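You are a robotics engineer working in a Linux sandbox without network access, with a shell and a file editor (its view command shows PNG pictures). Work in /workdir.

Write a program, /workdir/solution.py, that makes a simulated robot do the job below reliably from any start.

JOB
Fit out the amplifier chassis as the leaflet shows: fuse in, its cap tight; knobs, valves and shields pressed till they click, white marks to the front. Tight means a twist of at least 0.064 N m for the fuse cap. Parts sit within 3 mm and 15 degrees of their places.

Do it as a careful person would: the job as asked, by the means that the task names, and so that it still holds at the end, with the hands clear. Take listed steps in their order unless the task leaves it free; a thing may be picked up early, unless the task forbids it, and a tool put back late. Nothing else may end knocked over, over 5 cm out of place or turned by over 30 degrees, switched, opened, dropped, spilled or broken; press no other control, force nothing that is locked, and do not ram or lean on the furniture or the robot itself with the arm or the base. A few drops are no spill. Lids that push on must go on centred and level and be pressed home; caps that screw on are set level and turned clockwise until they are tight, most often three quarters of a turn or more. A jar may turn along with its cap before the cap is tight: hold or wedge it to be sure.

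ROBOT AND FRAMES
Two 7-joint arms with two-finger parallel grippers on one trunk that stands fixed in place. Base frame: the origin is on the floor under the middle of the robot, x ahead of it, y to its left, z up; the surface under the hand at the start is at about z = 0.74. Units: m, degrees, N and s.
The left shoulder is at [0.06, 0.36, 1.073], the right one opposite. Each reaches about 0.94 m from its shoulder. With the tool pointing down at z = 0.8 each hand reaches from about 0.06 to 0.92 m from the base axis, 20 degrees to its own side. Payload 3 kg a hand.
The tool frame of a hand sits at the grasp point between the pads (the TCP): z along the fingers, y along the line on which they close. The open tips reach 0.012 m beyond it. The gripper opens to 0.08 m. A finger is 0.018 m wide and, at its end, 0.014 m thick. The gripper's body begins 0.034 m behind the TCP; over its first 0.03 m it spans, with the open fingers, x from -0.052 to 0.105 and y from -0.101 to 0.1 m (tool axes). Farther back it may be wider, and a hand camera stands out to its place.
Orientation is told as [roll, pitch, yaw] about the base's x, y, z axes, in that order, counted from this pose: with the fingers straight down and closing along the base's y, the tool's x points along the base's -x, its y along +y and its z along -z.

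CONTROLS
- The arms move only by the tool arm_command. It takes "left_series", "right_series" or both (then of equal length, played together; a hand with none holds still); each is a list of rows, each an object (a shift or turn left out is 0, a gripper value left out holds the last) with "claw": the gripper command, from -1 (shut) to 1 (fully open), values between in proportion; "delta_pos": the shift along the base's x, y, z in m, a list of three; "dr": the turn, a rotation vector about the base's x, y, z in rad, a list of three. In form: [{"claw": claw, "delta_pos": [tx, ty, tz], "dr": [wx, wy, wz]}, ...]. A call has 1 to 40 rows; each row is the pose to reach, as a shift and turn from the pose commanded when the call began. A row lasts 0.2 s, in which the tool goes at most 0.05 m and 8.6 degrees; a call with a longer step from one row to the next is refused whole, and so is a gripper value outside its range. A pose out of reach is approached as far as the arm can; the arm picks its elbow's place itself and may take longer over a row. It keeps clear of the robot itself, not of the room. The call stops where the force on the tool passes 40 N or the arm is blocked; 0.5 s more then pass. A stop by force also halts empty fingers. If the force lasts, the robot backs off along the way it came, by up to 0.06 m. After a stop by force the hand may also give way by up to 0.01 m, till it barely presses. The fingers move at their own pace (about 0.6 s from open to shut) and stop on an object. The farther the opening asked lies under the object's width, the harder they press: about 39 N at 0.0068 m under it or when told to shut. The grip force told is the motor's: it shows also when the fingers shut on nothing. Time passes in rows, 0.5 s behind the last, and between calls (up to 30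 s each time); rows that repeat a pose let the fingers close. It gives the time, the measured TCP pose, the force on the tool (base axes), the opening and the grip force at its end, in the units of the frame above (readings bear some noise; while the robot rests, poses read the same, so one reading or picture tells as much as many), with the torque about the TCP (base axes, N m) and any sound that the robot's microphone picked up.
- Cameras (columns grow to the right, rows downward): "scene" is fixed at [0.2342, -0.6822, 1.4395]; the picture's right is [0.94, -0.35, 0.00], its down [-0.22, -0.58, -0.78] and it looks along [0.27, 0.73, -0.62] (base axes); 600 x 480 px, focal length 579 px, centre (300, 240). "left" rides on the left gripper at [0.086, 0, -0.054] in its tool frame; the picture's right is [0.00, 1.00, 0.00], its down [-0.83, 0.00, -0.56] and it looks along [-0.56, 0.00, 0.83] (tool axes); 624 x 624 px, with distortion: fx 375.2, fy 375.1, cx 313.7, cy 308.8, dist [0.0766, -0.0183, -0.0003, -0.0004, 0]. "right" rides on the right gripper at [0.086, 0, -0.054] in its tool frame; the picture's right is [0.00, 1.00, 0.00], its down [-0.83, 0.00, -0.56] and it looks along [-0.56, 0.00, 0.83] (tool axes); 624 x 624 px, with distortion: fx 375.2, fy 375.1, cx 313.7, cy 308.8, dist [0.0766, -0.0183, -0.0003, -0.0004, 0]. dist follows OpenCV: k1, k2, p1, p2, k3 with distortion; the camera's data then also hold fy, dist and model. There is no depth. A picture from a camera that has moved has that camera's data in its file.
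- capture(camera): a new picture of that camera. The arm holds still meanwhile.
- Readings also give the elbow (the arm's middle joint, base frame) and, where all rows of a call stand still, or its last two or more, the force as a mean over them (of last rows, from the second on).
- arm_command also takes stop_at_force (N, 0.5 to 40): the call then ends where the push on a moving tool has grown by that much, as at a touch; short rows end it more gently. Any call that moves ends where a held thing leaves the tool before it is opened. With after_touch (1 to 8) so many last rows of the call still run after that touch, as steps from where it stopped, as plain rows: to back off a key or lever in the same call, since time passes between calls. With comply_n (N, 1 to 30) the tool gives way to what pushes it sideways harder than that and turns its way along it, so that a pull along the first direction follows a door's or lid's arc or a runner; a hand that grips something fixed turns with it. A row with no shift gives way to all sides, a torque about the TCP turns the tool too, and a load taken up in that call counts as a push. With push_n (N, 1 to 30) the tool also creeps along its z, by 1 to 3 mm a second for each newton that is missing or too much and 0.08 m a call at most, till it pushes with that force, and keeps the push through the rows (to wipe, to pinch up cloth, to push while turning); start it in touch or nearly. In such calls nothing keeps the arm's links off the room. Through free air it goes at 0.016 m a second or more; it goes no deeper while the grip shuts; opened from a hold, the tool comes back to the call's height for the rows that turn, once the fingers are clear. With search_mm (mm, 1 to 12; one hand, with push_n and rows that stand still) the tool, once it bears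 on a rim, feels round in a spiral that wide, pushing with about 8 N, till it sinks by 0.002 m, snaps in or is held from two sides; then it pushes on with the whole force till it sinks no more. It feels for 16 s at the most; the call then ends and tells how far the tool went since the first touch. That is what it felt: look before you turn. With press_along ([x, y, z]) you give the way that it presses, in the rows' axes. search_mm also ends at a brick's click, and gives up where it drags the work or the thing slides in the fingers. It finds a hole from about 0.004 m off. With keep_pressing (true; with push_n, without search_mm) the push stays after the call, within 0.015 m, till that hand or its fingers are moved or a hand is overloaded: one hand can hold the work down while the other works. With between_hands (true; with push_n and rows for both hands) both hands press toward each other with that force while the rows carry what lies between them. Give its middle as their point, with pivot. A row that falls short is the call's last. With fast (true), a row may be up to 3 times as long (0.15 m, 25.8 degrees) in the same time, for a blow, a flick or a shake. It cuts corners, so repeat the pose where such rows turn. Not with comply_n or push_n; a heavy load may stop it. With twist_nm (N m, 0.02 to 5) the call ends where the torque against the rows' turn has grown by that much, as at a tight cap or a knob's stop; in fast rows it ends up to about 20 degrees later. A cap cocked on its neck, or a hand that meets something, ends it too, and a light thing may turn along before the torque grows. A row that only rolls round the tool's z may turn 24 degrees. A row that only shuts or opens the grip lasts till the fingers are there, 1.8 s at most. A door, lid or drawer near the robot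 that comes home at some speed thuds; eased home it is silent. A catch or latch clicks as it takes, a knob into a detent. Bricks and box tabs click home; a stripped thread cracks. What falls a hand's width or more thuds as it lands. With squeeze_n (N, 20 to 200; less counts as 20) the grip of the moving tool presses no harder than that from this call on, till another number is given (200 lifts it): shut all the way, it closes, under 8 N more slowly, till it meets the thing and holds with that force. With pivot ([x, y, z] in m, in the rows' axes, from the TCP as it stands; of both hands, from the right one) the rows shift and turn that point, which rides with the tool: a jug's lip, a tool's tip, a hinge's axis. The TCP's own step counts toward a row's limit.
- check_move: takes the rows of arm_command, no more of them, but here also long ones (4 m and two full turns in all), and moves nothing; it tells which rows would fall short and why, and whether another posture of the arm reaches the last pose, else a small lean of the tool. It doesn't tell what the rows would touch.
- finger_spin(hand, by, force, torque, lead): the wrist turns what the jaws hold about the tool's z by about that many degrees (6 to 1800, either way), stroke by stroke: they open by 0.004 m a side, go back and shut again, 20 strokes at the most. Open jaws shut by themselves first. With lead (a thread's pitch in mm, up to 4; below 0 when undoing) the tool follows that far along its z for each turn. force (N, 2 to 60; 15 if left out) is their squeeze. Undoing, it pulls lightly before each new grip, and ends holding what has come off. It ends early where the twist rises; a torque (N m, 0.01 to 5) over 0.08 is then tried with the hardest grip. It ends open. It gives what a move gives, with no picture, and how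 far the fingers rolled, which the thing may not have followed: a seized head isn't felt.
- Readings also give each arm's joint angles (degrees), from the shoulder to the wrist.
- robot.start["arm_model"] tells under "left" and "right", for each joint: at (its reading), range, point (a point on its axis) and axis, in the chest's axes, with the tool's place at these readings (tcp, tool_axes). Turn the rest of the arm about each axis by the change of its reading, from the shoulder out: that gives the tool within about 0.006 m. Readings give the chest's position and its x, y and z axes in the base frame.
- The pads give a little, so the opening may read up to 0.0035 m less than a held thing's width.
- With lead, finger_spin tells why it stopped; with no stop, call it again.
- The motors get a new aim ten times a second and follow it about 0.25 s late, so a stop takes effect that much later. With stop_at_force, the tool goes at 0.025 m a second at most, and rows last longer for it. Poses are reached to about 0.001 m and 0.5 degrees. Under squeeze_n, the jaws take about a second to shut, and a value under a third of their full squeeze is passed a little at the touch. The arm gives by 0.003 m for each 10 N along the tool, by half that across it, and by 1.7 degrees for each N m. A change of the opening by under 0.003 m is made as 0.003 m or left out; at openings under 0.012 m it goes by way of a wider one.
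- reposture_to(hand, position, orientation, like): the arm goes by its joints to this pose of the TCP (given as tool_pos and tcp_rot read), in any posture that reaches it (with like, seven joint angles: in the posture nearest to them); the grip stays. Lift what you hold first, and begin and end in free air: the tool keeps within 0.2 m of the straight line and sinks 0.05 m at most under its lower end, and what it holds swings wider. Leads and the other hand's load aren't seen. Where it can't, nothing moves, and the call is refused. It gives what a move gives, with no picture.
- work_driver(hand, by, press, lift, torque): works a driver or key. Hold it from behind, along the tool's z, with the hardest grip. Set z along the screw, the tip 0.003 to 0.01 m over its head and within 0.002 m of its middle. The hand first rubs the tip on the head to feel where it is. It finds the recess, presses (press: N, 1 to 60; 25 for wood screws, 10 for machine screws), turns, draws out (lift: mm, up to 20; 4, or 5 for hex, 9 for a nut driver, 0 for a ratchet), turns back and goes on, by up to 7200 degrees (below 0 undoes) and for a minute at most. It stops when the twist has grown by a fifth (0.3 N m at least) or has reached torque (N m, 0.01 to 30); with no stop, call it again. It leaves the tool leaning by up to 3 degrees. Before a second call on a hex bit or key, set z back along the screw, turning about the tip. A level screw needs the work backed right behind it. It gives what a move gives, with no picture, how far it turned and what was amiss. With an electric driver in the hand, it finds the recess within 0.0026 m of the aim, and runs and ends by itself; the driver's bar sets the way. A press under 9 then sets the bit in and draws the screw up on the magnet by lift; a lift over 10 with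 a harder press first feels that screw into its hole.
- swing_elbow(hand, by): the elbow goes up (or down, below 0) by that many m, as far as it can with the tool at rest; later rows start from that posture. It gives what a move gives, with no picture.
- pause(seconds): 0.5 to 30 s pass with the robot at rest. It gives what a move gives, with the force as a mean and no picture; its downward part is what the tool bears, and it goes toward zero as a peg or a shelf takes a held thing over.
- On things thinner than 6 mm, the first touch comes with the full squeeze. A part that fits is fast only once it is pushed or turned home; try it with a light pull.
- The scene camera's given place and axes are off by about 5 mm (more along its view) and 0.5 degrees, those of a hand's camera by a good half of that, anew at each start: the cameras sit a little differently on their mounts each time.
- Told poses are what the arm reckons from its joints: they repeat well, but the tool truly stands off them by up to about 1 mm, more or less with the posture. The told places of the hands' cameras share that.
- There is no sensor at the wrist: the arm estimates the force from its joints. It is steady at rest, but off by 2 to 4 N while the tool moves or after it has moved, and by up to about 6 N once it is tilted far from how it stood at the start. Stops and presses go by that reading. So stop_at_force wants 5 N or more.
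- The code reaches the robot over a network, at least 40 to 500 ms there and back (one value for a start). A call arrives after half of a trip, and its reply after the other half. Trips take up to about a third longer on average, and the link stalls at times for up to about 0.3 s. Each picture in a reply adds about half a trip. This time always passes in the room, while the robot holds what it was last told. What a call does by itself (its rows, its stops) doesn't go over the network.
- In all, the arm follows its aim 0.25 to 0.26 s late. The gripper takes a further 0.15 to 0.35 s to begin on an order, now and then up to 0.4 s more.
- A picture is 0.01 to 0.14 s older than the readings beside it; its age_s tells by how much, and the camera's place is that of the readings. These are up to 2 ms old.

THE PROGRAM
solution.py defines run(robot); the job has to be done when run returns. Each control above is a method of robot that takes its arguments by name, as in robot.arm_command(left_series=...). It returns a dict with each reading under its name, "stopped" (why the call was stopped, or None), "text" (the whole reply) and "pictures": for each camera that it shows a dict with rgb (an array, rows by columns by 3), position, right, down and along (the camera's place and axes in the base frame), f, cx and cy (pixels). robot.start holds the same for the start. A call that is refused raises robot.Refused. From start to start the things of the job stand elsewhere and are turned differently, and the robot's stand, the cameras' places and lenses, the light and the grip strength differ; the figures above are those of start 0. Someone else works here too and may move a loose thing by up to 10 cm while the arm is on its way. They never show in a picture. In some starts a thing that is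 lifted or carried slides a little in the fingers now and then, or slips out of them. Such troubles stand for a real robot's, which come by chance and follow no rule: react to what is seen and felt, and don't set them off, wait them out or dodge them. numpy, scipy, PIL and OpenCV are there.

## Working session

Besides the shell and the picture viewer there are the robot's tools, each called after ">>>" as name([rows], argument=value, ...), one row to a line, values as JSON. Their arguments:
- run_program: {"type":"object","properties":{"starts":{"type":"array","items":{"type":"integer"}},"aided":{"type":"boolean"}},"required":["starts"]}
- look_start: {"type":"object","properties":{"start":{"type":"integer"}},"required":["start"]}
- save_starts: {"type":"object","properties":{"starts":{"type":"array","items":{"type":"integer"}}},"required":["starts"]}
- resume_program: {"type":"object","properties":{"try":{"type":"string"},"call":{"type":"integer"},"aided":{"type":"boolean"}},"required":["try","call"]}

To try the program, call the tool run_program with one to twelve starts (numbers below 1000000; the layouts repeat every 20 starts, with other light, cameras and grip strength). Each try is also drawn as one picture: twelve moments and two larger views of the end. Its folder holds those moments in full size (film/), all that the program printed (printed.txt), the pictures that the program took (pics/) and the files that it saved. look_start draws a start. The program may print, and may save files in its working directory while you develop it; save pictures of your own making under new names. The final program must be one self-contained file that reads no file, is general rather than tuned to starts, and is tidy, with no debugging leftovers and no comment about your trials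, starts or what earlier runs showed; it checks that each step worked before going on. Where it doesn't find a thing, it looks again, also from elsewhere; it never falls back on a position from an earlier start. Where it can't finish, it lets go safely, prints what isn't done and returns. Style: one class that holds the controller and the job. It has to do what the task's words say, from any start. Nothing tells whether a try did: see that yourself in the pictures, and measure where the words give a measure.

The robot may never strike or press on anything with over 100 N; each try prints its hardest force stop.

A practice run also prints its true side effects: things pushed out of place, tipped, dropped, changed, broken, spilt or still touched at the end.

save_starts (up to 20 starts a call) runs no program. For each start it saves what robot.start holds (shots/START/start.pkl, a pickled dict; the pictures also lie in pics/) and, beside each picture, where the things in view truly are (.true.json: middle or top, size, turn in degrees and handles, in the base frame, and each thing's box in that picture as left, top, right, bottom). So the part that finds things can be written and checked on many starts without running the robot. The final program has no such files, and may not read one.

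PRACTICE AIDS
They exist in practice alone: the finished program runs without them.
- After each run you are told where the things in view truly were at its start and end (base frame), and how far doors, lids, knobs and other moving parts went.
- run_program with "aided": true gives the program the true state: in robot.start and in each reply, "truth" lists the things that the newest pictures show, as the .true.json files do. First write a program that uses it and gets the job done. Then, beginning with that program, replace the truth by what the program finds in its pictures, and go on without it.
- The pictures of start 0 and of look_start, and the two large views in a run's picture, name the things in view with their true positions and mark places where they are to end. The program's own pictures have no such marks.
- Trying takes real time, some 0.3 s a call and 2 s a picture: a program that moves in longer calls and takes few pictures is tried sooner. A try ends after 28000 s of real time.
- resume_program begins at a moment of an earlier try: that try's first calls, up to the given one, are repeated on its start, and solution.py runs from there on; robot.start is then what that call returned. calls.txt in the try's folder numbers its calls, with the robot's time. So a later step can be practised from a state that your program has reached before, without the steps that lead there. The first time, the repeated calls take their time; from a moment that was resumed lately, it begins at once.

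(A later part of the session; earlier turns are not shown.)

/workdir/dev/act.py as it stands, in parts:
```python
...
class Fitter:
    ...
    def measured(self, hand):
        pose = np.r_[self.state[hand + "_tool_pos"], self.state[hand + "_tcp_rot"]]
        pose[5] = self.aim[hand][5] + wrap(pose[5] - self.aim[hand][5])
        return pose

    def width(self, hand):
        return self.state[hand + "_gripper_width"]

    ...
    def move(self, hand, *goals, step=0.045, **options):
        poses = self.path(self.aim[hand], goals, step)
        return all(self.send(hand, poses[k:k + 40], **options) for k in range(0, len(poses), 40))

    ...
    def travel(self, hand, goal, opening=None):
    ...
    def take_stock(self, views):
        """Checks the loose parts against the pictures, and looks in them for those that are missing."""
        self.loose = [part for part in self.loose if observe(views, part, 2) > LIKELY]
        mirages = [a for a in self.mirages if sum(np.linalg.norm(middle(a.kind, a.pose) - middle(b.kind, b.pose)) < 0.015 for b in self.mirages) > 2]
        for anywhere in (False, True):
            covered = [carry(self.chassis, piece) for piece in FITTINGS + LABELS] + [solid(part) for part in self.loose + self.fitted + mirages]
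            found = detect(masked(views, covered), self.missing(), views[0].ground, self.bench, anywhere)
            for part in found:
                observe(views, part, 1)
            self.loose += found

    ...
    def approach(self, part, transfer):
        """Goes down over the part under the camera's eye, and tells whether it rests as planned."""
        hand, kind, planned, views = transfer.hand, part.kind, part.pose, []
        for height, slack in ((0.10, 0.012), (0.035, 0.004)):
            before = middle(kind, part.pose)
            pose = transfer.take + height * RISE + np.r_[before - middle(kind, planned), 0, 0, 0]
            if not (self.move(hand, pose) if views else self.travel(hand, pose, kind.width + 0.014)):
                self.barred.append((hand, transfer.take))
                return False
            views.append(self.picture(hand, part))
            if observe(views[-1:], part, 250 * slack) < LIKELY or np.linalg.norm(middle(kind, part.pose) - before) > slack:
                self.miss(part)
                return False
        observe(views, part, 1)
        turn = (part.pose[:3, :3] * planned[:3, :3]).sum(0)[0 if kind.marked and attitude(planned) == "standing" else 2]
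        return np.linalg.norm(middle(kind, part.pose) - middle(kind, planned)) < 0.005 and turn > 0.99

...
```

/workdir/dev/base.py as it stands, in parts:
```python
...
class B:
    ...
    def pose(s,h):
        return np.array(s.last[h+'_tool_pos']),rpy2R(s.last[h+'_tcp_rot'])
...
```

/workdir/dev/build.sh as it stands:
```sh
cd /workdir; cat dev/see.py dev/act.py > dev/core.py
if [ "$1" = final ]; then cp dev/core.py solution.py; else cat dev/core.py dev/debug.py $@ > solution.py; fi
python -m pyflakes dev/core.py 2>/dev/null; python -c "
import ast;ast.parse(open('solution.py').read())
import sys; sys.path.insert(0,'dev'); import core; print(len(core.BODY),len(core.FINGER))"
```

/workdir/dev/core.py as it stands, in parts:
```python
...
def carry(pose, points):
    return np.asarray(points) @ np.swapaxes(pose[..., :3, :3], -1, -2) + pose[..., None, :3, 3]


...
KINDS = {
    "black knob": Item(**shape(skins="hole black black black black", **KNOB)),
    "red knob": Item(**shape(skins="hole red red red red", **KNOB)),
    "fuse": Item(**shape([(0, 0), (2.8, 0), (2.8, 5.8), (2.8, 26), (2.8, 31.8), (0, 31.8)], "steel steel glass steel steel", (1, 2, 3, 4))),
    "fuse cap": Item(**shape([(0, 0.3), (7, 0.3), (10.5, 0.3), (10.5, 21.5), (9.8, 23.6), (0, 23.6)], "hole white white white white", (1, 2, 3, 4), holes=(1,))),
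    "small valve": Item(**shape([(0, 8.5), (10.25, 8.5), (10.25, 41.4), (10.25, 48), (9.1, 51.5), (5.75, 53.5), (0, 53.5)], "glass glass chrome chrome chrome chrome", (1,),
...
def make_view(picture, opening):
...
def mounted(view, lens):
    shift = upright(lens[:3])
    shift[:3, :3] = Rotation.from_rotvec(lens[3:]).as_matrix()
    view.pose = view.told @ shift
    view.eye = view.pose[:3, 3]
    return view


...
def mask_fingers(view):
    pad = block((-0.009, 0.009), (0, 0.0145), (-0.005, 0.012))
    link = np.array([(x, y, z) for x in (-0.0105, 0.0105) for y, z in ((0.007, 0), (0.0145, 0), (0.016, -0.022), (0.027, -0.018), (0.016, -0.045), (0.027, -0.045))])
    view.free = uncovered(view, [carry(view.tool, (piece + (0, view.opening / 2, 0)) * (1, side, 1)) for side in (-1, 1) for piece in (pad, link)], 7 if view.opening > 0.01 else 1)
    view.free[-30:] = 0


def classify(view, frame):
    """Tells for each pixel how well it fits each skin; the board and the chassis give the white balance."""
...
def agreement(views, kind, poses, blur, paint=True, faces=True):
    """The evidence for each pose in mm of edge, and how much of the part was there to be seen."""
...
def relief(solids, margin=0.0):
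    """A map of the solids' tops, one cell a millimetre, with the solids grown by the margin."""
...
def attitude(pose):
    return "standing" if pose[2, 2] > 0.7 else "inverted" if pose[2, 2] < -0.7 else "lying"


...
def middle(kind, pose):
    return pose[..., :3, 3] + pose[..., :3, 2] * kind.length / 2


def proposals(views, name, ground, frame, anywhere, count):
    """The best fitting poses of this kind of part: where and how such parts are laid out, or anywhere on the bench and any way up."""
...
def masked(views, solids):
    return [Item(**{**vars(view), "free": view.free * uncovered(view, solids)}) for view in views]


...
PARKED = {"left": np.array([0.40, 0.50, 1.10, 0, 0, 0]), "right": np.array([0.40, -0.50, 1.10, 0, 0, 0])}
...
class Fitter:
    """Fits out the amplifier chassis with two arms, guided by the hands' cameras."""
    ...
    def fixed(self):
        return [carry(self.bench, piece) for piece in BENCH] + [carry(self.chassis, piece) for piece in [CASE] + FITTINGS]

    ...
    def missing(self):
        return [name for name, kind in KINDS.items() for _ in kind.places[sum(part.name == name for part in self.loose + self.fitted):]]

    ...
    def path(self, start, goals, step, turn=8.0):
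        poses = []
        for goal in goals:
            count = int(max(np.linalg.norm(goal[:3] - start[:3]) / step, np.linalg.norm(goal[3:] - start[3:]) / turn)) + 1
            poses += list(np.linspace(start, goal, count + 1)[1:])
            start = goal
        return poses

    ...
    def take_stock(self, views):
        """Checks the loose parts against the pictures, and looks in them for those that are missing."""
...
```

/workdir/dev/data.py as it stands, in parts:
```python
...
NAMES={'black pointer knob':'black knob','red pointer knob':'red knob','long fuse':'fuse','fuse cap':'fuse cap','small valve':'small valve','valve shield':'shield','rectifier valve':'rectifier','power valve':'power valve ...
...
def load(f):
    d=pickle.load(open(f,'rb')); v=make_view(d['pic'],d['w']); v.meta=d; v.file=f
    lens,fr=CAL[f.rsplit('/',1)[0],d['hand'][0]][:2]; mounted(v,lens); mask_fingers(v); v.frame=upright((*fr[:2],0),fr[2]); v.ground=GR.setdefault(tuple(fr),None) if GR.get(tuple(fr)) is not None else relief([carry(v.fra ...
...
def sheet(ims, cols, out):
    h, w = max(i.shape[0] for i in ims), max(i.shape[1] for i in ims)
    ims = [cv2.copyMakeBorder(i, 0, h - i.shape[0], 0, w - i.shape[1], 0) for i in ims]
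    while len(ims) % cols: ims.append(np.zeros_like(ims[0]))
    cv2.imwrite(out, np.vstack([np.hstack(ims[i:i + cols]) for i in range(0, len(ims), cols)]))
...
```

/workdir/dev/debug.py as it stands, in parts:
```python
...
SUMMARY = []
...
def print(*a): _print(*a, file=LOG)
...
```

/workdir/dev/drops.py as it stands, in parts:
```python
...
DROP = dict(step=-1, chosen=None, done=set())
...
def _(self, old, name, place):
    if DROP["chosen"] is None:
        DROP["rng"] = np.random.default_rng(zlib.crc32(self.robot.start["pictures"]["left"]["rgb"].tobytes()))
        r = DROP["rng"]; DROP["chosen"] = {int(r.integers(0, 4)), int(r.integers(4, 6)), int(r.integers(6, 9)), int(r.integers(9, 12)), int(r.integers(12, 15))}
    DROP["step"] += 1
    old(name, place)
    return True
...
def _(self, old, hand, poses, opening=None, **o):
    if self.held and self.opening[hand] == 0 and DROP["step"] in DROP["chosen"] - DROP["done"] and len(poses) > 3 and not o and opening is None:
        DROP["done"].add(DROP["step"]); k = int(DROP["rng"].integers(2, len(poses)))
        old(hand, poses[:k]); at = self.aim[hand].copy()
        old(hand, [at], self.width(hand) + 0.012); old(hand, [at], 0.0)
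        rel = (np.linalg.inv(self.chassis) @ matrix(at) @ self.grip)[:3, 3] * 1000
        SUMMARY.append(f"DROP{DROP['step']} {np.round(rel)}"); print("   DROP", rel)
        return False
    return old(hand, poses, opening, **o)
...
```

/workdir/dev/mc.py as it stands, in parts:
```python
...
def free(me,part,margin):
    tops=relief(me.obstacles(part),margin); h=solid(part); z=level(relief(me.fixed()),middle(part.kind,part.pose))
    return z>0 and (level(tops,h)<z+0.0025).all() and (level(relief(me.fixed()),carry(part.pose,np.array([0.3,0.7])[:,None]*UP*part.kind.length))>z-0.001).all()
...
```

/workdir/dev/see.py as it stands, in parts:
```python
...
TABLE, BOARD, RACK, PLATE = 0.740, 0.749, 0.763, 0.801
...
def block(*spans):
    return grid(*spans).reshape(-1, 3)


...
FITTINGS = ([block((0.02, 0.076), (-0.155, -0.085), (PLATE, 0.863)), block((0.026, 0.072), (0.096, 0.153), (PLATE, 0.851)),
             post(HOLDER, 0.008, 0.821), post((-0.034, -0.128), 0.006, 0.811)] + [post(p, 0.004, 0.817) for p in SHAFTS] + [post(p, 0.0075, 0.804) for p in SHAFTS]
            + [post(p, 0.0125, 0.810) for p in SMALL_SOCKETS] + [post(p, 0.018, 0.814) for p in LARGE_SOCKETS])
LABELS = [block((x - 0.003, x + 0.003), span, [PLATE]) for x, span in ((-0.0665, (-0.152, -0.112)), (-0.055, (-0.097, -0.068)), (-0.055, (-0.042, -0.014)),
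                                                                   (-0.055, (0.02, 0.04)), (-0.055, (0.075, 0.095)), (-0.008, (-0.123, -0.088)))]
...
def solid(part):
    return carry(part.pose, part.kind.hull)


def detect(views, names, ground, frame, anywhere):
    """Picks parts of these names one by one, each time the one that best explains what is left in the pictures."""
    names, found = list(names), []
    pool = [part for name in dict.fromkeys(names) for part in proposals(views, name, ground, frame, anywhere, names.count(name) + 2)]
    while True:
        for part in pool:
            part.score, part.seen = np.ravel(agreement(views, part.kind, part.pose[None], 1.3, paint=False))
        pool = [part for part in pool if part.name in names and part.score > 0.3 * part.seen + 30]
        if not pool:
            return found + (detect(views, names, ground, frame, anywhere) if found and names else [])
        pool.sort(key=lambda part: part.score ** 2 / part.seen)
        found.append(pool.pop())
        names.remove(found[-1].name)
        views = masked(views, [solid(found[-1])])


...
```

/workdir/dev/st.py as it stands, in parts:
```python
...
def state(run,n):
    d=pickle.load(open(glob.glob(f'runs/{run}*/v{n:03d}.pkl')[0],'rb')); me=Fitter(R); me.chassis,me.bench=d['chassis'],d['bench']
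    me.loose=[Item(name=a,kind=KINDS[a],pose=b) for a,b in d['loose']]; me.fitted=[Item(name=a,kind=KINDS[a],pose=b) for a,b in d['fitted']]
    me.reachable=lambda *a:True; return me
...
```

View /tmp/v.png

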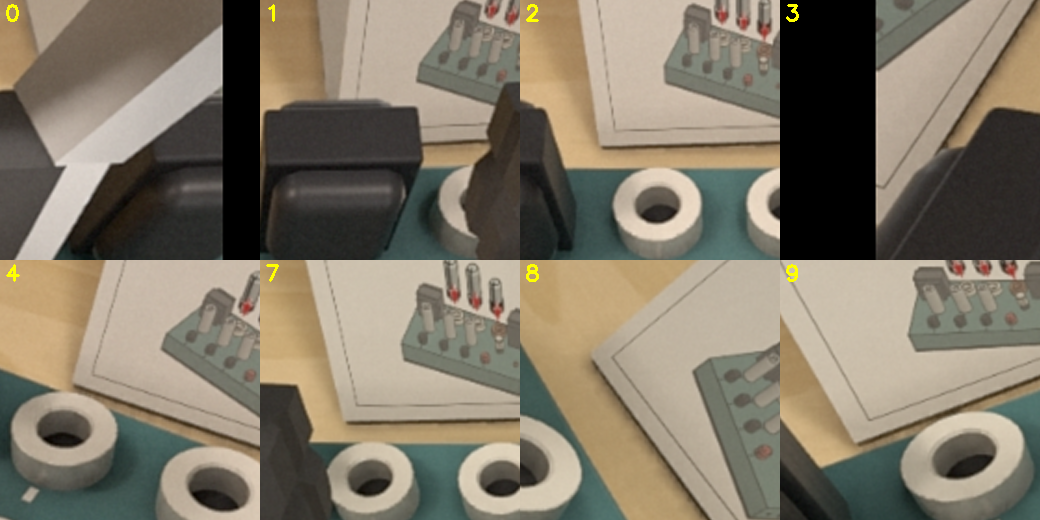

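```bash
cd /workdir; grep -h "  stock .*15 loose" runs/039*/log.txt runs/038*/log.txt | cut -c1-30 | tr '\n' ' '; cat > dev/fs.py <<'EOF'
# first stock of a stored run, replayed
import sys,glob,pickle,time,importlib.util,re,os; sys.path.insert(0,'dev')
import numpy as np, cv2
sp=importlib.util.spec_from_file_location('m',os.environ.get('CORE','dev/core.py')); m=importlib.util.module_from_spec(sp); sp.loader.exec_module(m)
from data import NAMES
np.set_printoptions(precision=0,suppress=True,linewidth=170)
class R: start={h+k:v for h in m.SHOULDERS for k,v in (("_tool_pos",m.PARKED[h][:3]),("_tcp_rot",np.zeros(3)),("_joint angles",np.zeros(7)))}
def first(run):
    ld=lambda n:pickle.load(open(f'{run}/v{n:03d}.pkl','rb'))
    log=open(run+'/log.txt').read(); lens=[np.array(x.split(),float)/1000 for x in re.findall(r'yaw \S+ \[(.*?)\]',log)[:2]]
    d=ld(10); me=m.Fitter(R); me.chassis=me.bench=d['bench']; vs=[]; T={}
    for n in range(10):
        x=ld(n); x['pic']['rgb']=cv2.imdecode(x['pic']['rgb'],1); v=m.make_view(x['pic'],x['w']); m.mask_fingers(v); m.mounted(v,lens[n//5]); v.ground=m.relief(me.fixed()); m.classify(v,me.chassis); vs.append(v)
        T.update({(t['name'],*np.round(np.array(t['centre'])*200).astype(int)):t for t in x['truth'] or [] if t['name'] in NAMES})
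    return me,vs,list(T.values())
def judge(p,T):
    c=m.middle(p.kind,p.pose); ts=[t for t in T if NAMES[t['name']]==p.name]; tilt=np.degrees(np.arccos(np.clip(p.pose[2,2],-1,1)))
    t=min(ts,key=lambda t:np.linalg.norm(c-t['centre'])) if ts else dict(centre=c+1,tilt=0); e=(c-t['centre'])*1000
    return np.abs(e).max()<4.5 and abs(tilt-t['tilt'])<15, f"{p.name} e{e} {tilt:.0f}/{t['tilt']}"
if __name__=='__main__':
  for run in sorted(sum([glob.glob(f'runs/{a}*') for a in sys.argv[1:]],[])):
    me,vs,T=first(run); t0=time.time(); me.take_stock(vs)
    print(run[5:8],run[-3:],f"{time.time()-t0:.0f}s",[s for ok,s in (judge(p,T) for p in me.loose) if not ok],me.missing(),flush=True)
EOF
cat > dev/q5.py <<'EOF'
from fs import *
import cProfile,pstats
me,vs,T=first('runs/039_start267')
cov=[m.carry(me.chassis,p) for p in m.FITTINGS+m.LABELS]; mv=m.masked(vs,cov); k=m.KINDS['shield']
t0=time.time()
for p in m.proposals(mv,'shield',vs[0].ground,me.bench,False,5):
    s,n=np.ravel(m.agreement(mv,k,p.pose[None],1.3,paint=False)); print(m.attitude(p.pose),(np.linalg.inv(me.chassis)@np.r_[m.middle(k,p.pose),1])[:3]*1000,round(s),round(n),round(s/n,2),round(s*s/n),judge(p,T)[0])
print(time.time()-t0)
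cProfile.run('me.take_stock(vs)','/tmp/prof'); pstats.Stats('/tmp/prof').sort_stats('cumtime').print_stats(14)
EOF
python dev/q5.py | cut -c1-150
```

```text
  stock 251s: 15 loose   stock 251s: 15 loose   stock 210s: 15 loose   stock 233s: 15 loose   stock 35s: 15 loose   stock 227s: 15 loose   stock 244s: 15 loose   stock 37s: 15 loose   stock 33s: 15 loose   stock 53s: 15 loose   stock 53s: 15 loose   stock 50s: 15 loose   stock 52s: 15 loose standing [ -7. 298. 780.] 1417 2126 0.67 945 True
standing [-67. 299. 779.] 1275 1638 0.78 992 True
standing [-127.  299.  780.] 1222 1412 0.87 1058 True
standing [ -56. -225.  792.] 643 2373 0.27 174 False
standing [  13. -226.  793.] 631 2649 0.24 150 False
lying [133.  64. 766.] 1729 4262 0.41 701 False
lying [  25. -240.  777.] 1063 3734 0.28 303 False
lying [ -50. -242.  775.] 780 3673 0.21 166 False
lying [104.  63. 812.] 1284 4856 0.26 340 False
lying [-64. 235. 775.] 54 3534 0.02 1 False
6.192715167999268
Sat Dec 26 06:11:52 2026    /tmp/prof

         1934412 function calls in 39.712 seconds

   Ordered by: cumulative time
   List reduced from 209 to 14 due to restriction <14>

   ncalls  tottime  percall  cumtime  percall filename:lineno(function)
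        1    0.000    0.000   39.712   39.712 {built-in method builtins.exec}
        1    0.000    0.000   39.711   39.711 <string>:1(<module>)
        1    0.000    0.000   39.711   39.711 /workdir/dev/core.py:910(take_stock)
      927    0.584    0.001   36.534    0.039 /workdir/dev/core.py:263(agreement)
      109    0.003    0.000   30.964    0.284 /workdir/dev/core.py:304(refine)
      109    0.087    0.001   30.942    0.284 /workdir/dev/core.py:281(climb)
      684    0.019    0.000   30.727    0.045 /workdir/dev/core.py:308(score)
       15    0.003    0.000   25.795    1.720 /workdir/dev/core.py:464(observe)
     5736    3.084    0.001   24.676    0.004 /workdir/dev/core.py:248(edge_evidence)
        2    0.003    0.002   13.823    6.912 /workdir/dev/core.py:421(detect)
       39    0.006    0.000   12.670    0.325 /workdir/dev/core.py:395(proposals)
     4826    2.985    0.001   10.332    0.002 /workdir/dev/core.py:213(face_evidence)
    10562    2.229    0.000    9.239    0.001 /workdir/dev/core.py:206(visible)
    26526    6.413    0.000    7.080    0.000 /workdir/dev/core.py:153(project)
```

```bash
cd /workdir; ps aux --sort=-%cpu | head -4 | cut -c1-150; python - <<'EOF'
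s=open('dev/act.py').read()
s=s.replace('''            covered = [carry(self.chassis, piece) for piece in FITTINGS + LABELS] + [solid(part) for part in self.loose + self.fitted + mirages]
''','''            covered = [carry(self.chassis, piece) for piece in FITTINGS + PRINT] + [solid(part) for part in self.loose + self.fitted + mirages]
''')
open('dev/act.py','w').write(s)
s=open('dev/see.py').read()
a=s.index('LABELS = ['); b=s.index('CASE = ')
s=s[:a]+'''PRINT = [block((x - 0.003, x + 0.003), span, [PLATE]) for x, span in ((-0.0665, (-0.152, -0.112)), (-0.055, (-0.097, -0.068)), (-0.055, (-0.042, -0.014)),
                                                                  (-0.055, (0.02, 0.04)), (-0.055, (0.075, 0.095)), (-0.008, (-0.123, -0.088)))]
PRINT += [block((0.135, 0.3), (y, y + 0.1), (TABLE, 0.85)) for y in np.arange(-0.3, 0.3, 0.1)]  # the leaflet
'''+s[b:]
open('dev/see.py','w').write(s)
EOF
sh dev/build.sh; cat > dev/q6.py <<'EOF'
from fs import *
from data import sheet
ims=[]
for run in ('runs/039_start267','runs/039_start273','runs/038_start265','runs/038_start269'):
    me,vs,T=first(run); mv=m.masked(vs,[m.carry(me.chassis,p) for p in m.FITTINGS+m.PRINT])
    ims+=[cv2.resize((mv[n].rgb*(0.45+0.55*mv[n].free[...,None])).astype(np.uint8)[::-1,::-1,::-1],(312,312)) for n in (0,2,5,8)]
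sheet(ims,4,'/tmp/v.png')
EOF
python dev/q6.py
```

```text
USER       PID %CPU %MEM    VSZ   RSS TTY      STAT START   TIME COMMAND
root      2295  0.6  0.0      0     0 ?        I    Dec25   3:34 [kdamond.0]
root         1  0.6  0.3  66332 14224 ?        S<Ll Dec25   3:48 /process_api --firecracker-init --addr 0.0.0.0:2024 --max-ws-buffer-size 32768 --bloc
1125 168
```

View /tmp/v.png

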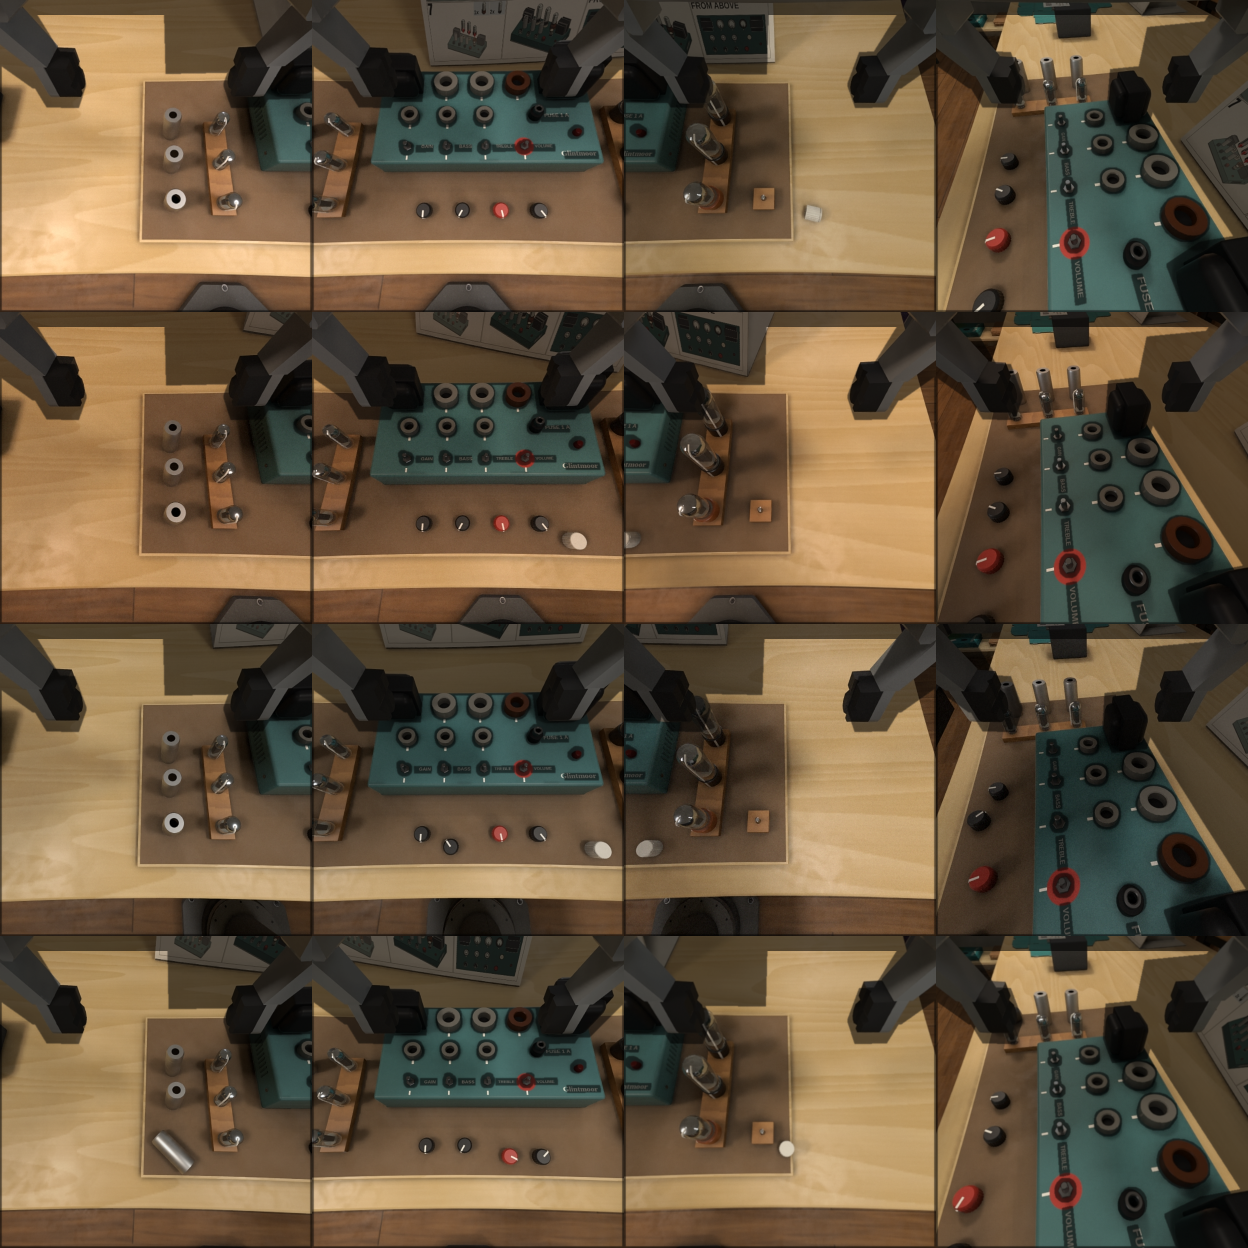

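```bash
cd /workdir; sed -i 's/PRINT += \[block((0.135, 0.3), (y, y + 0.1), (TABLE, 0.85)) for y in np.arange(-0.3, 0.3, 0.1)\]/PRINT += [block((0.125, 0.3), (y, y + 0.1), (TABLE, 0.85)) for y in np.arange(-4, 4) \/ 10]/' dev/see.py; grep -n "PRINT +=" dev/see.py; sh dev/build.sh; cat > dev/ph.py <<'EOF'
from fs import *
for run in sorted(sum([glob.glob(f'runs/{a}*') for a in sys.argv[1:]],[])):
    me,vs,T=first(run); mv=m.masked(vs,[m.carry(me.chassis,p) for p in m.FITTINGS+m.PRINT]); t0=time.time()
    found=m.detect(mv,me.missing()+list(m.KINDS),vs[0].ground,me.bench,False); low={}; out=[]
    for p in found:
        c=m.middle(p.kind,p.pose); r=p.score**2/p.seen
        if any(NAMES[t['name']]==p.name and np.linalg.norm(c-t['centre'])<0.008 for t in T): low[p.name]=min(low.get(p.name,(1e9,)),(round(r),round(p.score/p.seen,2)))
        else: out.append(f"{p.name} {m.attitude(p.pose)[:2]} {(np.linalg.inv(me.chassis)@np.r_[c,1])[:3]*1000} r{r:.0f} q{p.score/p.seen:.2f} (true {low.get(p.name)})")
    print(run[5:8],run[-3:],f"{time.time()-t0:.0f}s",len(found)-len(out),' '.join(f"{low.get(k,(0,0))[0]}/{low.get(k,(0,0))[1]}" for k in m.KINDS),out,flush=True)
EOF
export OMP_NUM_THREADS=1 OPENBLAS_NUM_THREADS=1; (timeout 560 python dev/ph.py 039 036 > /tmp/ph1.txt 2>&1 &); timeout 560 python dev/ph.py 038 035 034 > /tmp/ph2.txt 2>&1; cat /tmp/ph1.txt /tmp/ph2.txt | sed 's/np.float64//g' | cut -c1-260
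```

```text
57:PRINT += [block((0.125, 0.3), (y, y + 0.1), (TABLE, 0.85)) for y in np.arange(-4, 4) / 10]  # the leaflet
1125 168
036 254 17s 15 959/0.75 1760/0.89 75/0.83 3060/1.37 510/0.74 850/0.68 518/0.52 1053/0.58 ['shield ly [-188.  458.  754.] r143 q0.39 (true (850, (0.68)))']
036 257 14s 15 800/0.69 1748/0.89 45/0.65 1179/1.01 374/0.64 1134/0.97 421/0.44 934/0.55 []
036 258 17s 15 852/0.73 1830/0.93 105/0.98 868/1.24 410/0.67 1130/0.74 535/0.53 996/0.6 ['shield ly [-190.  461.  754.] r162 q0.40 (true (1130, (0.74)))']
036 259 12s 15 779/0.7 1671/0.88 65/0.77 1625/1.04 360/0.66 1021/0.71 383/0.44 897/0.57 []
036 260 15s 15 863/0.69 1806/0.9 79/0.85 850/1.11 446/0.7 986/0.73 494/0.5 1077/0.61 ['shield ly [-179.  457.  753.] r174 q0.40 (true (986, (0.73)))']
036 261 12s 15 959/0.72 1783/0.9 67/0.78 1283/1.39 345/0.67 1098/0.67 522/0.51 773/0.52 ['shield ly [-186.  460.  754.] r120 q0.37 (true (1098, (0.67)))']
036 262 13s 15 756/0.69 1707/0.89 72/0.81 2239/1.11 289/0.48 617/0.58 426/0.49 829/0.53 ['fuse cap ly [ 84. -59. 810.] r122 q1.31 (true (2239, (1.11)))', 'shield ly [-190. -407.  753.] r103 q0.34 (true (617, (0.58)))']
036 263 15s 15 725/0.67 1791/0.9 62/0.76 1251/1.13 417/0.65 1137/0.83 656/0.56 1101/0.6 []
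039 264 12s 15 1120/0.8 1962/0.95 99/0.95 2696/1.28 547/0.74 1304/0.88 523/0.51 1122/0.62 []
039 267 15s 15 874/0.67 1783/0.9 71/0.81 620/0.96 468/0.71 942/0.67 452/0.5 1065/0.58 ['shield ly [-191. -401.  754.] r147 q0.38 (true (942, (0.67)))']
039 270 13s 15 807/0.72 1709/0.88 85/0.89 1145/1.12 370/0.63 1080/0.71 570/0.52 971/0.56 []
039 271 12s 15 1155/0.81 2149/0.99 75/0.83 1161/1.1 482/0.73 696/0.62 631/0.55 1138/0.6 []
039 272 14s 15 695/0.65 1518/0.84 57/0.73 1058/1.02 438/0.69 1206/0.85 353/0.41 890/0.56 []
039 273 10s 15 785/0.69 1762/0.89 65/0.78 2181/1.22 405/0.68 1156/0.75 478/0.5 961/0.56 []
034 245 16s 15 799/0.7 1652/0.89 76/0.84 2751/1.31 307/0.64 1089/0.93 480/0.5 828/0.54 ['black knob st [-233.  -79.  749.] r90 q0.35 (true (799, (0.7)))']
034 246 16s 15 970/0.74 1795/0.9 95/0.94 1120/1.08 410/0.68 1247/1.03 598/0.54 1174/0.61 ['shield ly [-190. -409.  754.] r113 q0.34 (true (1247, (1.03)))']
034 247 15s 15 1145/0.84 2120/0.99 98/0.95 729/0.95 579/0.79 1417/1.08 581/0.54 1321/0.65 []
034 248 17s 15 861/0.74 1744/0.9 69/0.79 1249/1.38 392/0.54 794/0.64 560/0.53 945/0.56 ['shield ly [-192.  464.  753.] r156 q0.42 (true (794, (0.64)))']
034 249 11s 15 976/0.78 1810/0.97 68/0.79 1216/1.38 394/0.67 730/0.65 509/0.53 998/0.57 ['shield ly [-189.  460.  756.] r176 q0.43 (true (730, (0.65)))']
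034 251 13s 15 1055/0.74 1905/0.93 81/0.86 1041/1.04 442/0.56 775/0.65 522/0.48 883/0.52 ['shield ly [-191. -410.  755.] r145 q0.39 (true (775, (0.65)))']
035 250 11s 15 1088/0.79 1876/0.92 119/1.05 1358/1.22 473/0.73 1227/0.98 625/0.55 1498/0.7 []
035 252 13s 15 646/0.62 1427/0.81 45/0.64 949/0.98 400/0.67 942/0.66 374/0.43 695/0.48 ['shield ly [-190.  464.  763.] r190 q0.41 (true (942, (0.66)))']
035 253 13s 15 806/0.7 1746/0.9 69/0.79 2342/1.24 455/0.72 1280/0.77 462/0.47 843/0.52 ['shield ly [-187.  464.  761.] r218 q0.43 (true (1280, (0.77)))']
035 254 16s 15 908/0.73 1687/0.87 74/0.82 2986/1.35 513/0.75 848/0.68 507/0.52 987/0.58 ['shield ly [-187.  461.  754.] r163 q0.42 (true (848, (0.68)))']
035 255 13s 15 940/0.76 1881/0.93 62/0.75 1242/1.19 399/0.68 1033/0.72 496/0.52 1177/0.62 []
035 256 16s 15 808/0.69 1894/0.94 68/0.79 1422/1.07 540/0.77 1236/0.76 583/0.52 1094/0.6 []
038 264 12s 15 1132/0.81 1986/0.96 96/0.94 2714/1.29 569/0.63 1281/0.98 527/0.52 1097/0.62 ['shield ly [-189. -408.  753.] r109 q0.35 (true (1281, (0.98)))']
038 265 13s 15 771/0.7 1653/0.86 73/0.82 2646/1.27 410/0.55 1059/0.72 414/0.46 805/0.53 []
038 266 12s 15 885/0.68 1647/0.89 90/0.9 1172/1.1 401/0.68 1125/0.82 623/0.54 954/0.59 ['shield ly [-182.  468.  763.] r268 q0.47 (true (1125, (0.82)))']
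038 267 20s 15 915/0.68 1796/0.9 68/0.79 614/0.95 475/0.72 934/0.67 479/0.51 1050/0.58 ['shield ly [-190. -402.  754.] r147 q0.38 (true (934, (0.67)))', 'fuse cap ly [ 85.  11. 810.] r81 q1.14 (true (614, (0.95)))']
038 268 16s 15 864/0.72 1644/0.86 109/1.0 1221/1.37 393/0.54 961/0.67 591/0.53 922/0.56 ['shield ly [-190. -407.  754.] r154 q0.40 (true (961, (0.67)))']
038 269 15s 15 902/0.76 1774/0.96 63/0.76 1183/1.35 459/0.72 774/0.67 488/0.5 1015/0.57 ['shield ly [-189.  465.  760.] r174 q0.41 (true (774, (0.67)))']
```

```bash
cd /workdir; python - <<'EOF'
s=open('dev/see.py').read()
s=s.replace("part.score > 0.3 * part.seen + 30]","part.score > 0.3 * part.seen + 20 + 10 * anywhere]")
open('dev/see.py','w').write(s)
s=open('dev/act.py').read()
s=s.replace("if not (self.move(hand, pose) if views else self.travel(hand, pose, kind.width + 0.014)):","if not (self.move(hand, pose, step=0.01, stop_at_force=10) if views else self.travel(hand, pose, kind.width + 0.014)):")
open('dev/act.py','w').write(s)
s=open('dev/drops.py').read()
s=s.replace('''{int(r.integers(0, 4)), int(r.integers(4, 6)), int(r.integers(6, 9)), int(r.integers(9, 12)), int(r.integers(12, 15))}''','''{int(r.integers(9, 12)), 12, 13, 14}''')
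s=s.replace('''k = int(DROP["rng"].integers(2, len(poses)))
        old(hand, poses[:k]); at = self.aim[hand].copy()
        old(hand, [at], self.width(hand) + 0.012); old(hand, [at], 0.0)
''','''k = int(DROP["rng"].integers(1, max(len(poses) // 2, 2))); at = poses[min(k + 1, len(poses) - 1)]
        rows = self.rows(hand, poses[:k + 3]); rows = [dict(r, claw=-1 if i < k else (self.width(hand) + 0.008) / 0.04 - 1) for i, r in enumerate(rows)]
        self.state = self.robot.arm_command(**{hand + "_series": rows}); self.aim[hand] = poses[len(rows) - 1].copy(); self.aim[hand] = self.measured(hand)
        if "crash" in self.state["text"]: SUMMARY.append("CRASH")
        old(hand, [self.aim[hand]], 0.0)
''')
open('dev/drops2.py','w').write(s)
EOF
cat dev/drops2.py | tail -16; sh dev/build.sh dev/drops2.py
```

```text
    DROP["step"] += 1
    old(name, place)
    return True
@patch("send")
def _(self, old, hand, poses, opening=None, **o):
    if self.held and self.opening[hand] == 0 and DROP["step"] in DROP["chosen"] - DROP["done"] and len(poses) > 3 and not o and opening is None:
        DROP["done"].add(DROP["step"]); k = int(DROP["rng"].integers(1, max(len(poses) // 2, 2))); at = poses[min(k + 1, len(poses) - 1)]
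        rows = self.rows(hand, poses[:k + 3]); rows = [dict(r, claw=-1 if i < k else (self.width(hand) + 0.008) / 0.04 - 1) for i, r in enumerate(rows)]
        self.state = self.robot.arm_command(**{hand + "_series": rows}); self.aim[hand] = poses[len(rows) - 1].copy(); self.aim[hand] = self.measured(hand)
        if "crash" in self.state["text"]: SUMMARY.append("CRASH")
        old(hand, [self.aim[hand]], 0.0)
        rel = (np.linalg.inv(self.chassis) @ matrix(at) @ self.grip)[:3, 3] * 1000
        SUMMARY.append(f"DROP{DROP['step']} {np.round(rel)}"); print("   DROP", rel)
        return False
    return old(hand, poses, opening, **o)
QUIET += ["slid", "heard", "not seated"]
1125 168
```

>>> run_program(starts=[274,275,276,277], aided=true)

```text
start 274: the program ran to its end; ended at 798 s after 480 calls; force stops 0; side effects: chassis shield0 on the floor; chassis big2 broken; picture: runs/040_start274/film.png
truly, at the start (base frame, m): black pointer knob middle [0.45, 0.11, 0.757], turned -90.0 degrees; black pointer knob middle [0.45, -0.06, 0.757], turned -55.0 degrees; black pointer knob middle [0.464, 0.067, 0.757], turned -170.0 degrees; red pointer knob middle [0.46, -0.003, 0.757], turned 173.0 degrees; small valve middle [0.46, 0.245, 0.779], turned -90.0 degrees; valve shield middle [0.444, 0.304, 0.764], turned -125.0 degrees; small valve middle [0.52, 0.245, 0.779], turned -120.0 degrees; valve shield middle [0.52, 0.32, 0.779], turned -90.0 degrees; small valve middle [0.58, 0.245, 0.779], turned -75.0 degrees; valve shield middle [0.58, 0.32, 0.779], turned -90.0 degrees; power valve middle [0.605, -0.208, 0.8], turned -70.0 degrees; power valve middle [0.535, -0.208, 0.8], turned -90.0 degrees; rectifier valve middle [0.465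, -0.208, 0.792], turned -125.0 degrees; amplifier chassis middle [0.59, 0.02, 0.806], turned -90.0 degrees; brown parts board middle [0.55, 0.02, 0.752], turned -90.0 degrees
truly, at the end (base frame, m): black pointer knob middle [0.535, 0.13, 0.813], turned -91.0 degrees; black pointer knob middle [0.535, 0.075, 0.813], turned -90.0 degrees; black pointer knob middle [0.535, 0.02, 0.813], turned -91.0 degrees; red pointer knob middle [0.535, -0.035, 0.813], turned -93.0 degrees; small valve middle [0.584, 0.02, 0.83], turned -90.0 degrees; small valve middle [0.584, 0.075, 0.83], turned -90.0 degrees; valve shield middle [0.584, 0.02, 0.832], turned -90.0 degrees; small valve middle [0.584, 0.13, 0.83], turned -91.0 degrees; valve shield middle [0.584, 0.075, 0.832], turned -90.0 degrees; power valve middle [0.638, 0.078, 0.853], turned -90.0 degrees; power valve middle [0.481, -0.203, 0.777], turned -87.0 degrees; rectifier valve middle [12.069, -7.149, -59.978], turned 87.0 degrees; fuse cap middle [0.584, -0.055, 0.825], turned -53.0 degrees; amplifier chassis middle [0.59, 0.02, 0.806], turned -90.0 degrees; brown parts board middle [0.55, 0.02, 0.752], turned -90.0 degrees
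DROP11 [-122.  241.  849.]; t=562 shield (-0.006, 0.11) FAILED after 1 plans; DROP12 [ -95. -197.  878.]; t=637 rectifier (0.048, -0.052) FAILED after 1 plans; DROP13 [ -54. -229.  878.]; t=739 power valve (0.048, 0.058) ok after 2 plans; t=788 power valve (0.048, 0.003) FAILED after 0 plans; inspect min 0.58 
 | fitted 12 sim 798s real 897s

start 275: the program ran to its end; ended at 1074 s after 492 calls; force stops 0; side effects: chassis big1 broken; picture: runs/040_start275/film.png
truly, at the start (base frame, m): long fuse middle [0.565, -0.335, 0.765], turned -90.0 degrees; black pointer knob middle [0.55, 0.06, 0.757], turned -90.0 degrees; black pointer knob middle [0.55, -0.11, 0.757], turned -55.0 degrees; black pointer knob middle [0.553, -0.01, 0.757], turned 143.0 degrees; red pointer knob middle [0.564, -0.066, 0.757], turned 114.0 degrees; small valve middle [0.56, 0.195, 0.779], turned -90.0 degrees; valve shield middle [0.56, 0.27, 0.779], turned -90.0 degrees; small valve middle [0.62, 0.195, 0.779], turned -120.0 degrees; valve shield middle [0.62, 0.27, 0.779], turned -90.0 degrees; small valve middle [0.68, 0.195, 0.779], turned -75.0 degrees; valve shield middle [0.68, 0.27, 0.779], turned -90.0 degrees; power valve middle [0.705, -0.258, 0.8], turned -70.0 degrees; power valve middle [0.635, -0.258, 0.8], turned -90.0 degrees; rectifier valve middle [0.565, -0.258, 0.792], turned -125.0 degrees; fuse cap middle [0.681, -0.379, 0.761], turned 7.0 degrees; amplifier chassis middle [0.69, -0.03, 0.806], turned -90.0 degrees
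truly, at the end (base frame, m): black pointer knob middle [0.635, 0.025, 0.813], turned -90.0 degrees; black pointer knob middle [0.635, 0.08, 0.813], turned -90.0 degrees; black pointer knob middle [0.635, -0.03, 0.813], turned -90.0 degrees; red pointer knob middle [0.635, -0.085, 0.813], turned -90.0 degrees; small valve middle [0.684, -0.031, 0.83], turned -90.0 degrees; valve shield middle [0.684, -0.031, 0.832], turned -91.0 degrees; small valve middle [0.684, 0.024, 0.83], turned -87.0 degrees; valve shield middle [0.684, 0.024, 0.832], turned -90.0 degrees; small valve middle [0.684, 0.079, 0.83], turned -90.0 degrees; valve shield middle [0.684, 0.079, 0.832], turned -90.0 degrees; power valve middle [0.738, 0.027, 0.853], turned -90.0 degrees; power valve middle [12.133, -6.21, -59.966], turned -169.0 degrees; rectifier valve middle [0.738, -0.083, 0.845], turned -89.0 degrees; fuse cap middle [0.684, -0.106, 0.825], turned 7.0 degrees; amplifier chassis middle [0.69, -0.031, 0.806], turned -90.0 degrees; brown parts board middle [0.65, -0.03, 0.752], turned -90.0 degrees
DROP11 [ -7. 264. 872.]; t=759 shield (-0.006, 0.11) ok after 2 plans; DROP12 [ -37. -140.  878.]; t=858 rectifier (0.048, -0.052) ok after 2 plans; DROP13 [ -53. -228.  863.]; t=987 power valve (0.048, 0.058) ok after 2 plans; t=1063 power valve (0.048, 0.003) FAILED after 0 plans; inspect min 0.66 
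 | fitted 14 sim 1073s real 1094s

start 276: the program ran to its end; ended at 1232 s after 705 calls; force stops 0; side effects: none; picture: runs/040_start276/film.png
truly, at the start (base frame, m): long fuse middle [0.365, -0.385, 0.765], turned -90.0 degrees; black pointer knob middle [0.35, 0.01, 0.757], turned -90.0 degrees; black pointer knob middle [0.35, -0.16, 0.757], turned -55.0 degrees; black pointer knob middle [0.35, -0.047, 0.757], turned -120.0 degrees; red pointer knob middle [0.364, -0.12, 0.757], turned -96.0 degrees; small valve middle [0.36, 0.145, 0.779], turned -90.0 degrees; valve shield middle [0.364, 0.234, 0.764], turned -40.0 degrees; small valve middle [0.42, 0.145, 0.779], turned -120.0 degrees; valve shield middle [0.42, 0.22, 0.779], turned -90.0 degrees; small valve middle [0.48, 0.145, 0.779], turned -75.0 degrees; valve shield middle [0.48, 0.22, 0.779], turned -90.0 degrees; power valve middle [0.505, -0.308, 0.8], turned -70.0 degrees; power valve middle [0.435, -0.308, 0.8], turned -90.0 degrees; rectifier valve middle [0.365, -0.308, 0.792], turned -125.0 degrees; fuse cap middle [0.278, -0.301, 0.75], turned -95.0 degrees; amplifier chassis middle [0.49, -0.08, 0.806], turned -90.0 degrees
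truly, at the end (base frame, m): black pointer knob middle [0.435, 0.03, 0.813], turned -90.0 degrees; black pointer knob middle [0.435, -0.08, 0.813], turned -91.0 degrees; black pointer knob middle [0.435, -0.025, 0.813], turned -89.0 degrees; red pointer knob middle [0.435, -0.135, 0.813], turned -89.0 degrees; small valve middle [0.484, -0.08, 0.83], turned -90.0 degrees; valve shield middle [0.371, 0.239, 0.764], turned 42.0 degrees; small valve middle [0.484, -0.025, 0.83], turned -90.0 degrees; valve shield middle [0.484, -0.08, 0.832], turned -90.0 degrees; small valve middle [0.484, 0.03, 0.83], turned -90.0 degrees; valve shield middle [0.484, -0.025, 0.832], turned -90.0 degrees; power valve middle [0.538, -0.022, 0.853], turned -90.0 degrees; power valve middle [0.538, -0.077, 0.853], turned -90.0 degrees; rectifier valve middle [0.538, -0.132, 0.845], turned -91.0 degrees; fuse cap middle [0.484, -0.155, 0.825], turned 178.0 degrees; amplifier chassis middle [0.49, -0.08, 0.806], turned -90.0 degrees; brown parts board middle [0.45, -0.08, 0.752], turned -90.0 degrees
truly, parts that move: teal mailer right inner wall turns from 90 (shut) to 0 (open) degrees: 0 at the start, 0 to 0 on the way, 0 at the end
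t=236 red knob (-0.055, -0.055) ok after 2 plans; t=516 fuse cap (-0.006, -0.075) ok after 3 plans; DROP10 [ -8. 258. 872.]; t=726 shield (-0.006, 0.055) ok after 2 plans; t=964 shield (-0.006, 0.11) FAILED after 3 plans; DROP12 [ -39. -141.  878.]; t=1042 rectifier (0.048, -0.052) ok after 2 plans; DROP13 [ -53. -229.  863.]; t=1114 power valve (0.048, 0.058) ok after 2 plans; DROP14 [ -75. -222.  912.]; t=1225 power valve (0.048, 0.003) ok after 4 plans; inspect min 0.64 
 | fitted 14 sim 1232s real 1526s

start 277: the program ran to its end; ended at 1400 s after 811 calls; force stops 0; side effects: chassis big1 on the floor; picture: runs/040_start277/film.png
truly, at the start (base frame, m): long fuse middle [0.515, -0.235, 0.765], turned -90.0 degrees; black pointer knob middle [0.481, 0.163, 0.757], turned -92.0 degrees; black pointer knob middle [0.5, -0.01, 0.757], turned -55.0 degrees; black pointer knob middle [0.493, 0.114, 0.757], turned -164.0 degrees; red pointer knob middle [0.5, 0.046, 0.757], turned -80.0 degrees; small valve middle [0.51, 0.295, 0.779], turned -90.0 degrees; valve shield middle [0.51, 0.37, 0.779], turned -90.0 degrees; small valve middle [0.57, 0.295, 0.779], turned -120.0 degrees; valve shield middle [0.567, 0.388, 0.764], turned 113.0 degrees; small valve middle [0.63, 0.295, 0.779], turned -75.0 degrees; valve shield middle [0.63, 0.37, 0.779], turned -90.0 degrees; power valve middle [0.655, -0.158, 0.8], turned -70.0 degrees; power valve middle [0.585, -0.158, 0.8], turned -90.0 degrees; rectifier valve middle [0.515, -0.158, 0.792], turned -125.0 degrees; fuse cap middle [0.649, -0.271, 0.761], turned -166.0 degrees; amplifier chassis middle [0.64, 0.07, 0.806], turned -90.0 degrees
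truly, at the end (base frame, m): black pointer knob middle [0.586, 0.18, 0.813], turned -91.0 degrees; black pointer knob middle [0.585, 0.07, 0.813], turned -90.0 degrees; black pointer knob middle [0.585, 0.125, 0.813], turned -91.0 degrees; red pointer knob middle [0.585, 0.015, 0.813], turned -90.0 degrees; small valve middle [0.634, 0.07, 0.83], turned -90.0 degrees; valve shield middle [0.634, 0.07, 0.832], turned -90.0 degrees; small valve middle [0.634, 0.125, 0.83], turned -90.0 degrees; valve shield middle [0.473, 0.188, 0.764], turned 31.0 degrees; small valve middle [0.635, 0.18, 0.83], turned -91.0 degrees; valve shield middle [0.634, 0.125, 0.832], turned 45.0 degrees; power valve middle [0.688, 0.128, 0.853], turned -88.0 degrees; power valve middle [0.411, -0.073, 0.016], turned 80.0 degrees; rectifier valve middle [0.688, 0.018, 0.845], turned -92.0 degrees; fuse cap middle [0.634, -0.005, 0.825], turned -166.0 degrees; amplifier chassis middle [0.64, 0.07, 0.806], turned -90.0 degrees; brown parts board middle [0.6, 0.07, 0.752], turned -90.0 degrees
DROP10 [ -6. 178. 872.]; t=626 lay_aside; t=769 shield (-0.006, 0.055) ok after 6 plans; t=1108 shield (-0.006, 0.11) FAILED after 8 plans; DROP12 [ -38. -140.  878.]; t=1253 rectifier (0.048, -0.052) ok after 5 plans; DROP13 [ -51. -227.  901.]; t=1328 power valve (0.048, 0.058) ok after 2 plans; DROP14 [-77. -88. 843.]; t=1391 power valve (0.048, 0.003) FAILED after 1 plans; inspect min 0.54 
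 | fitted 13 sim 1400s real 1662s
```

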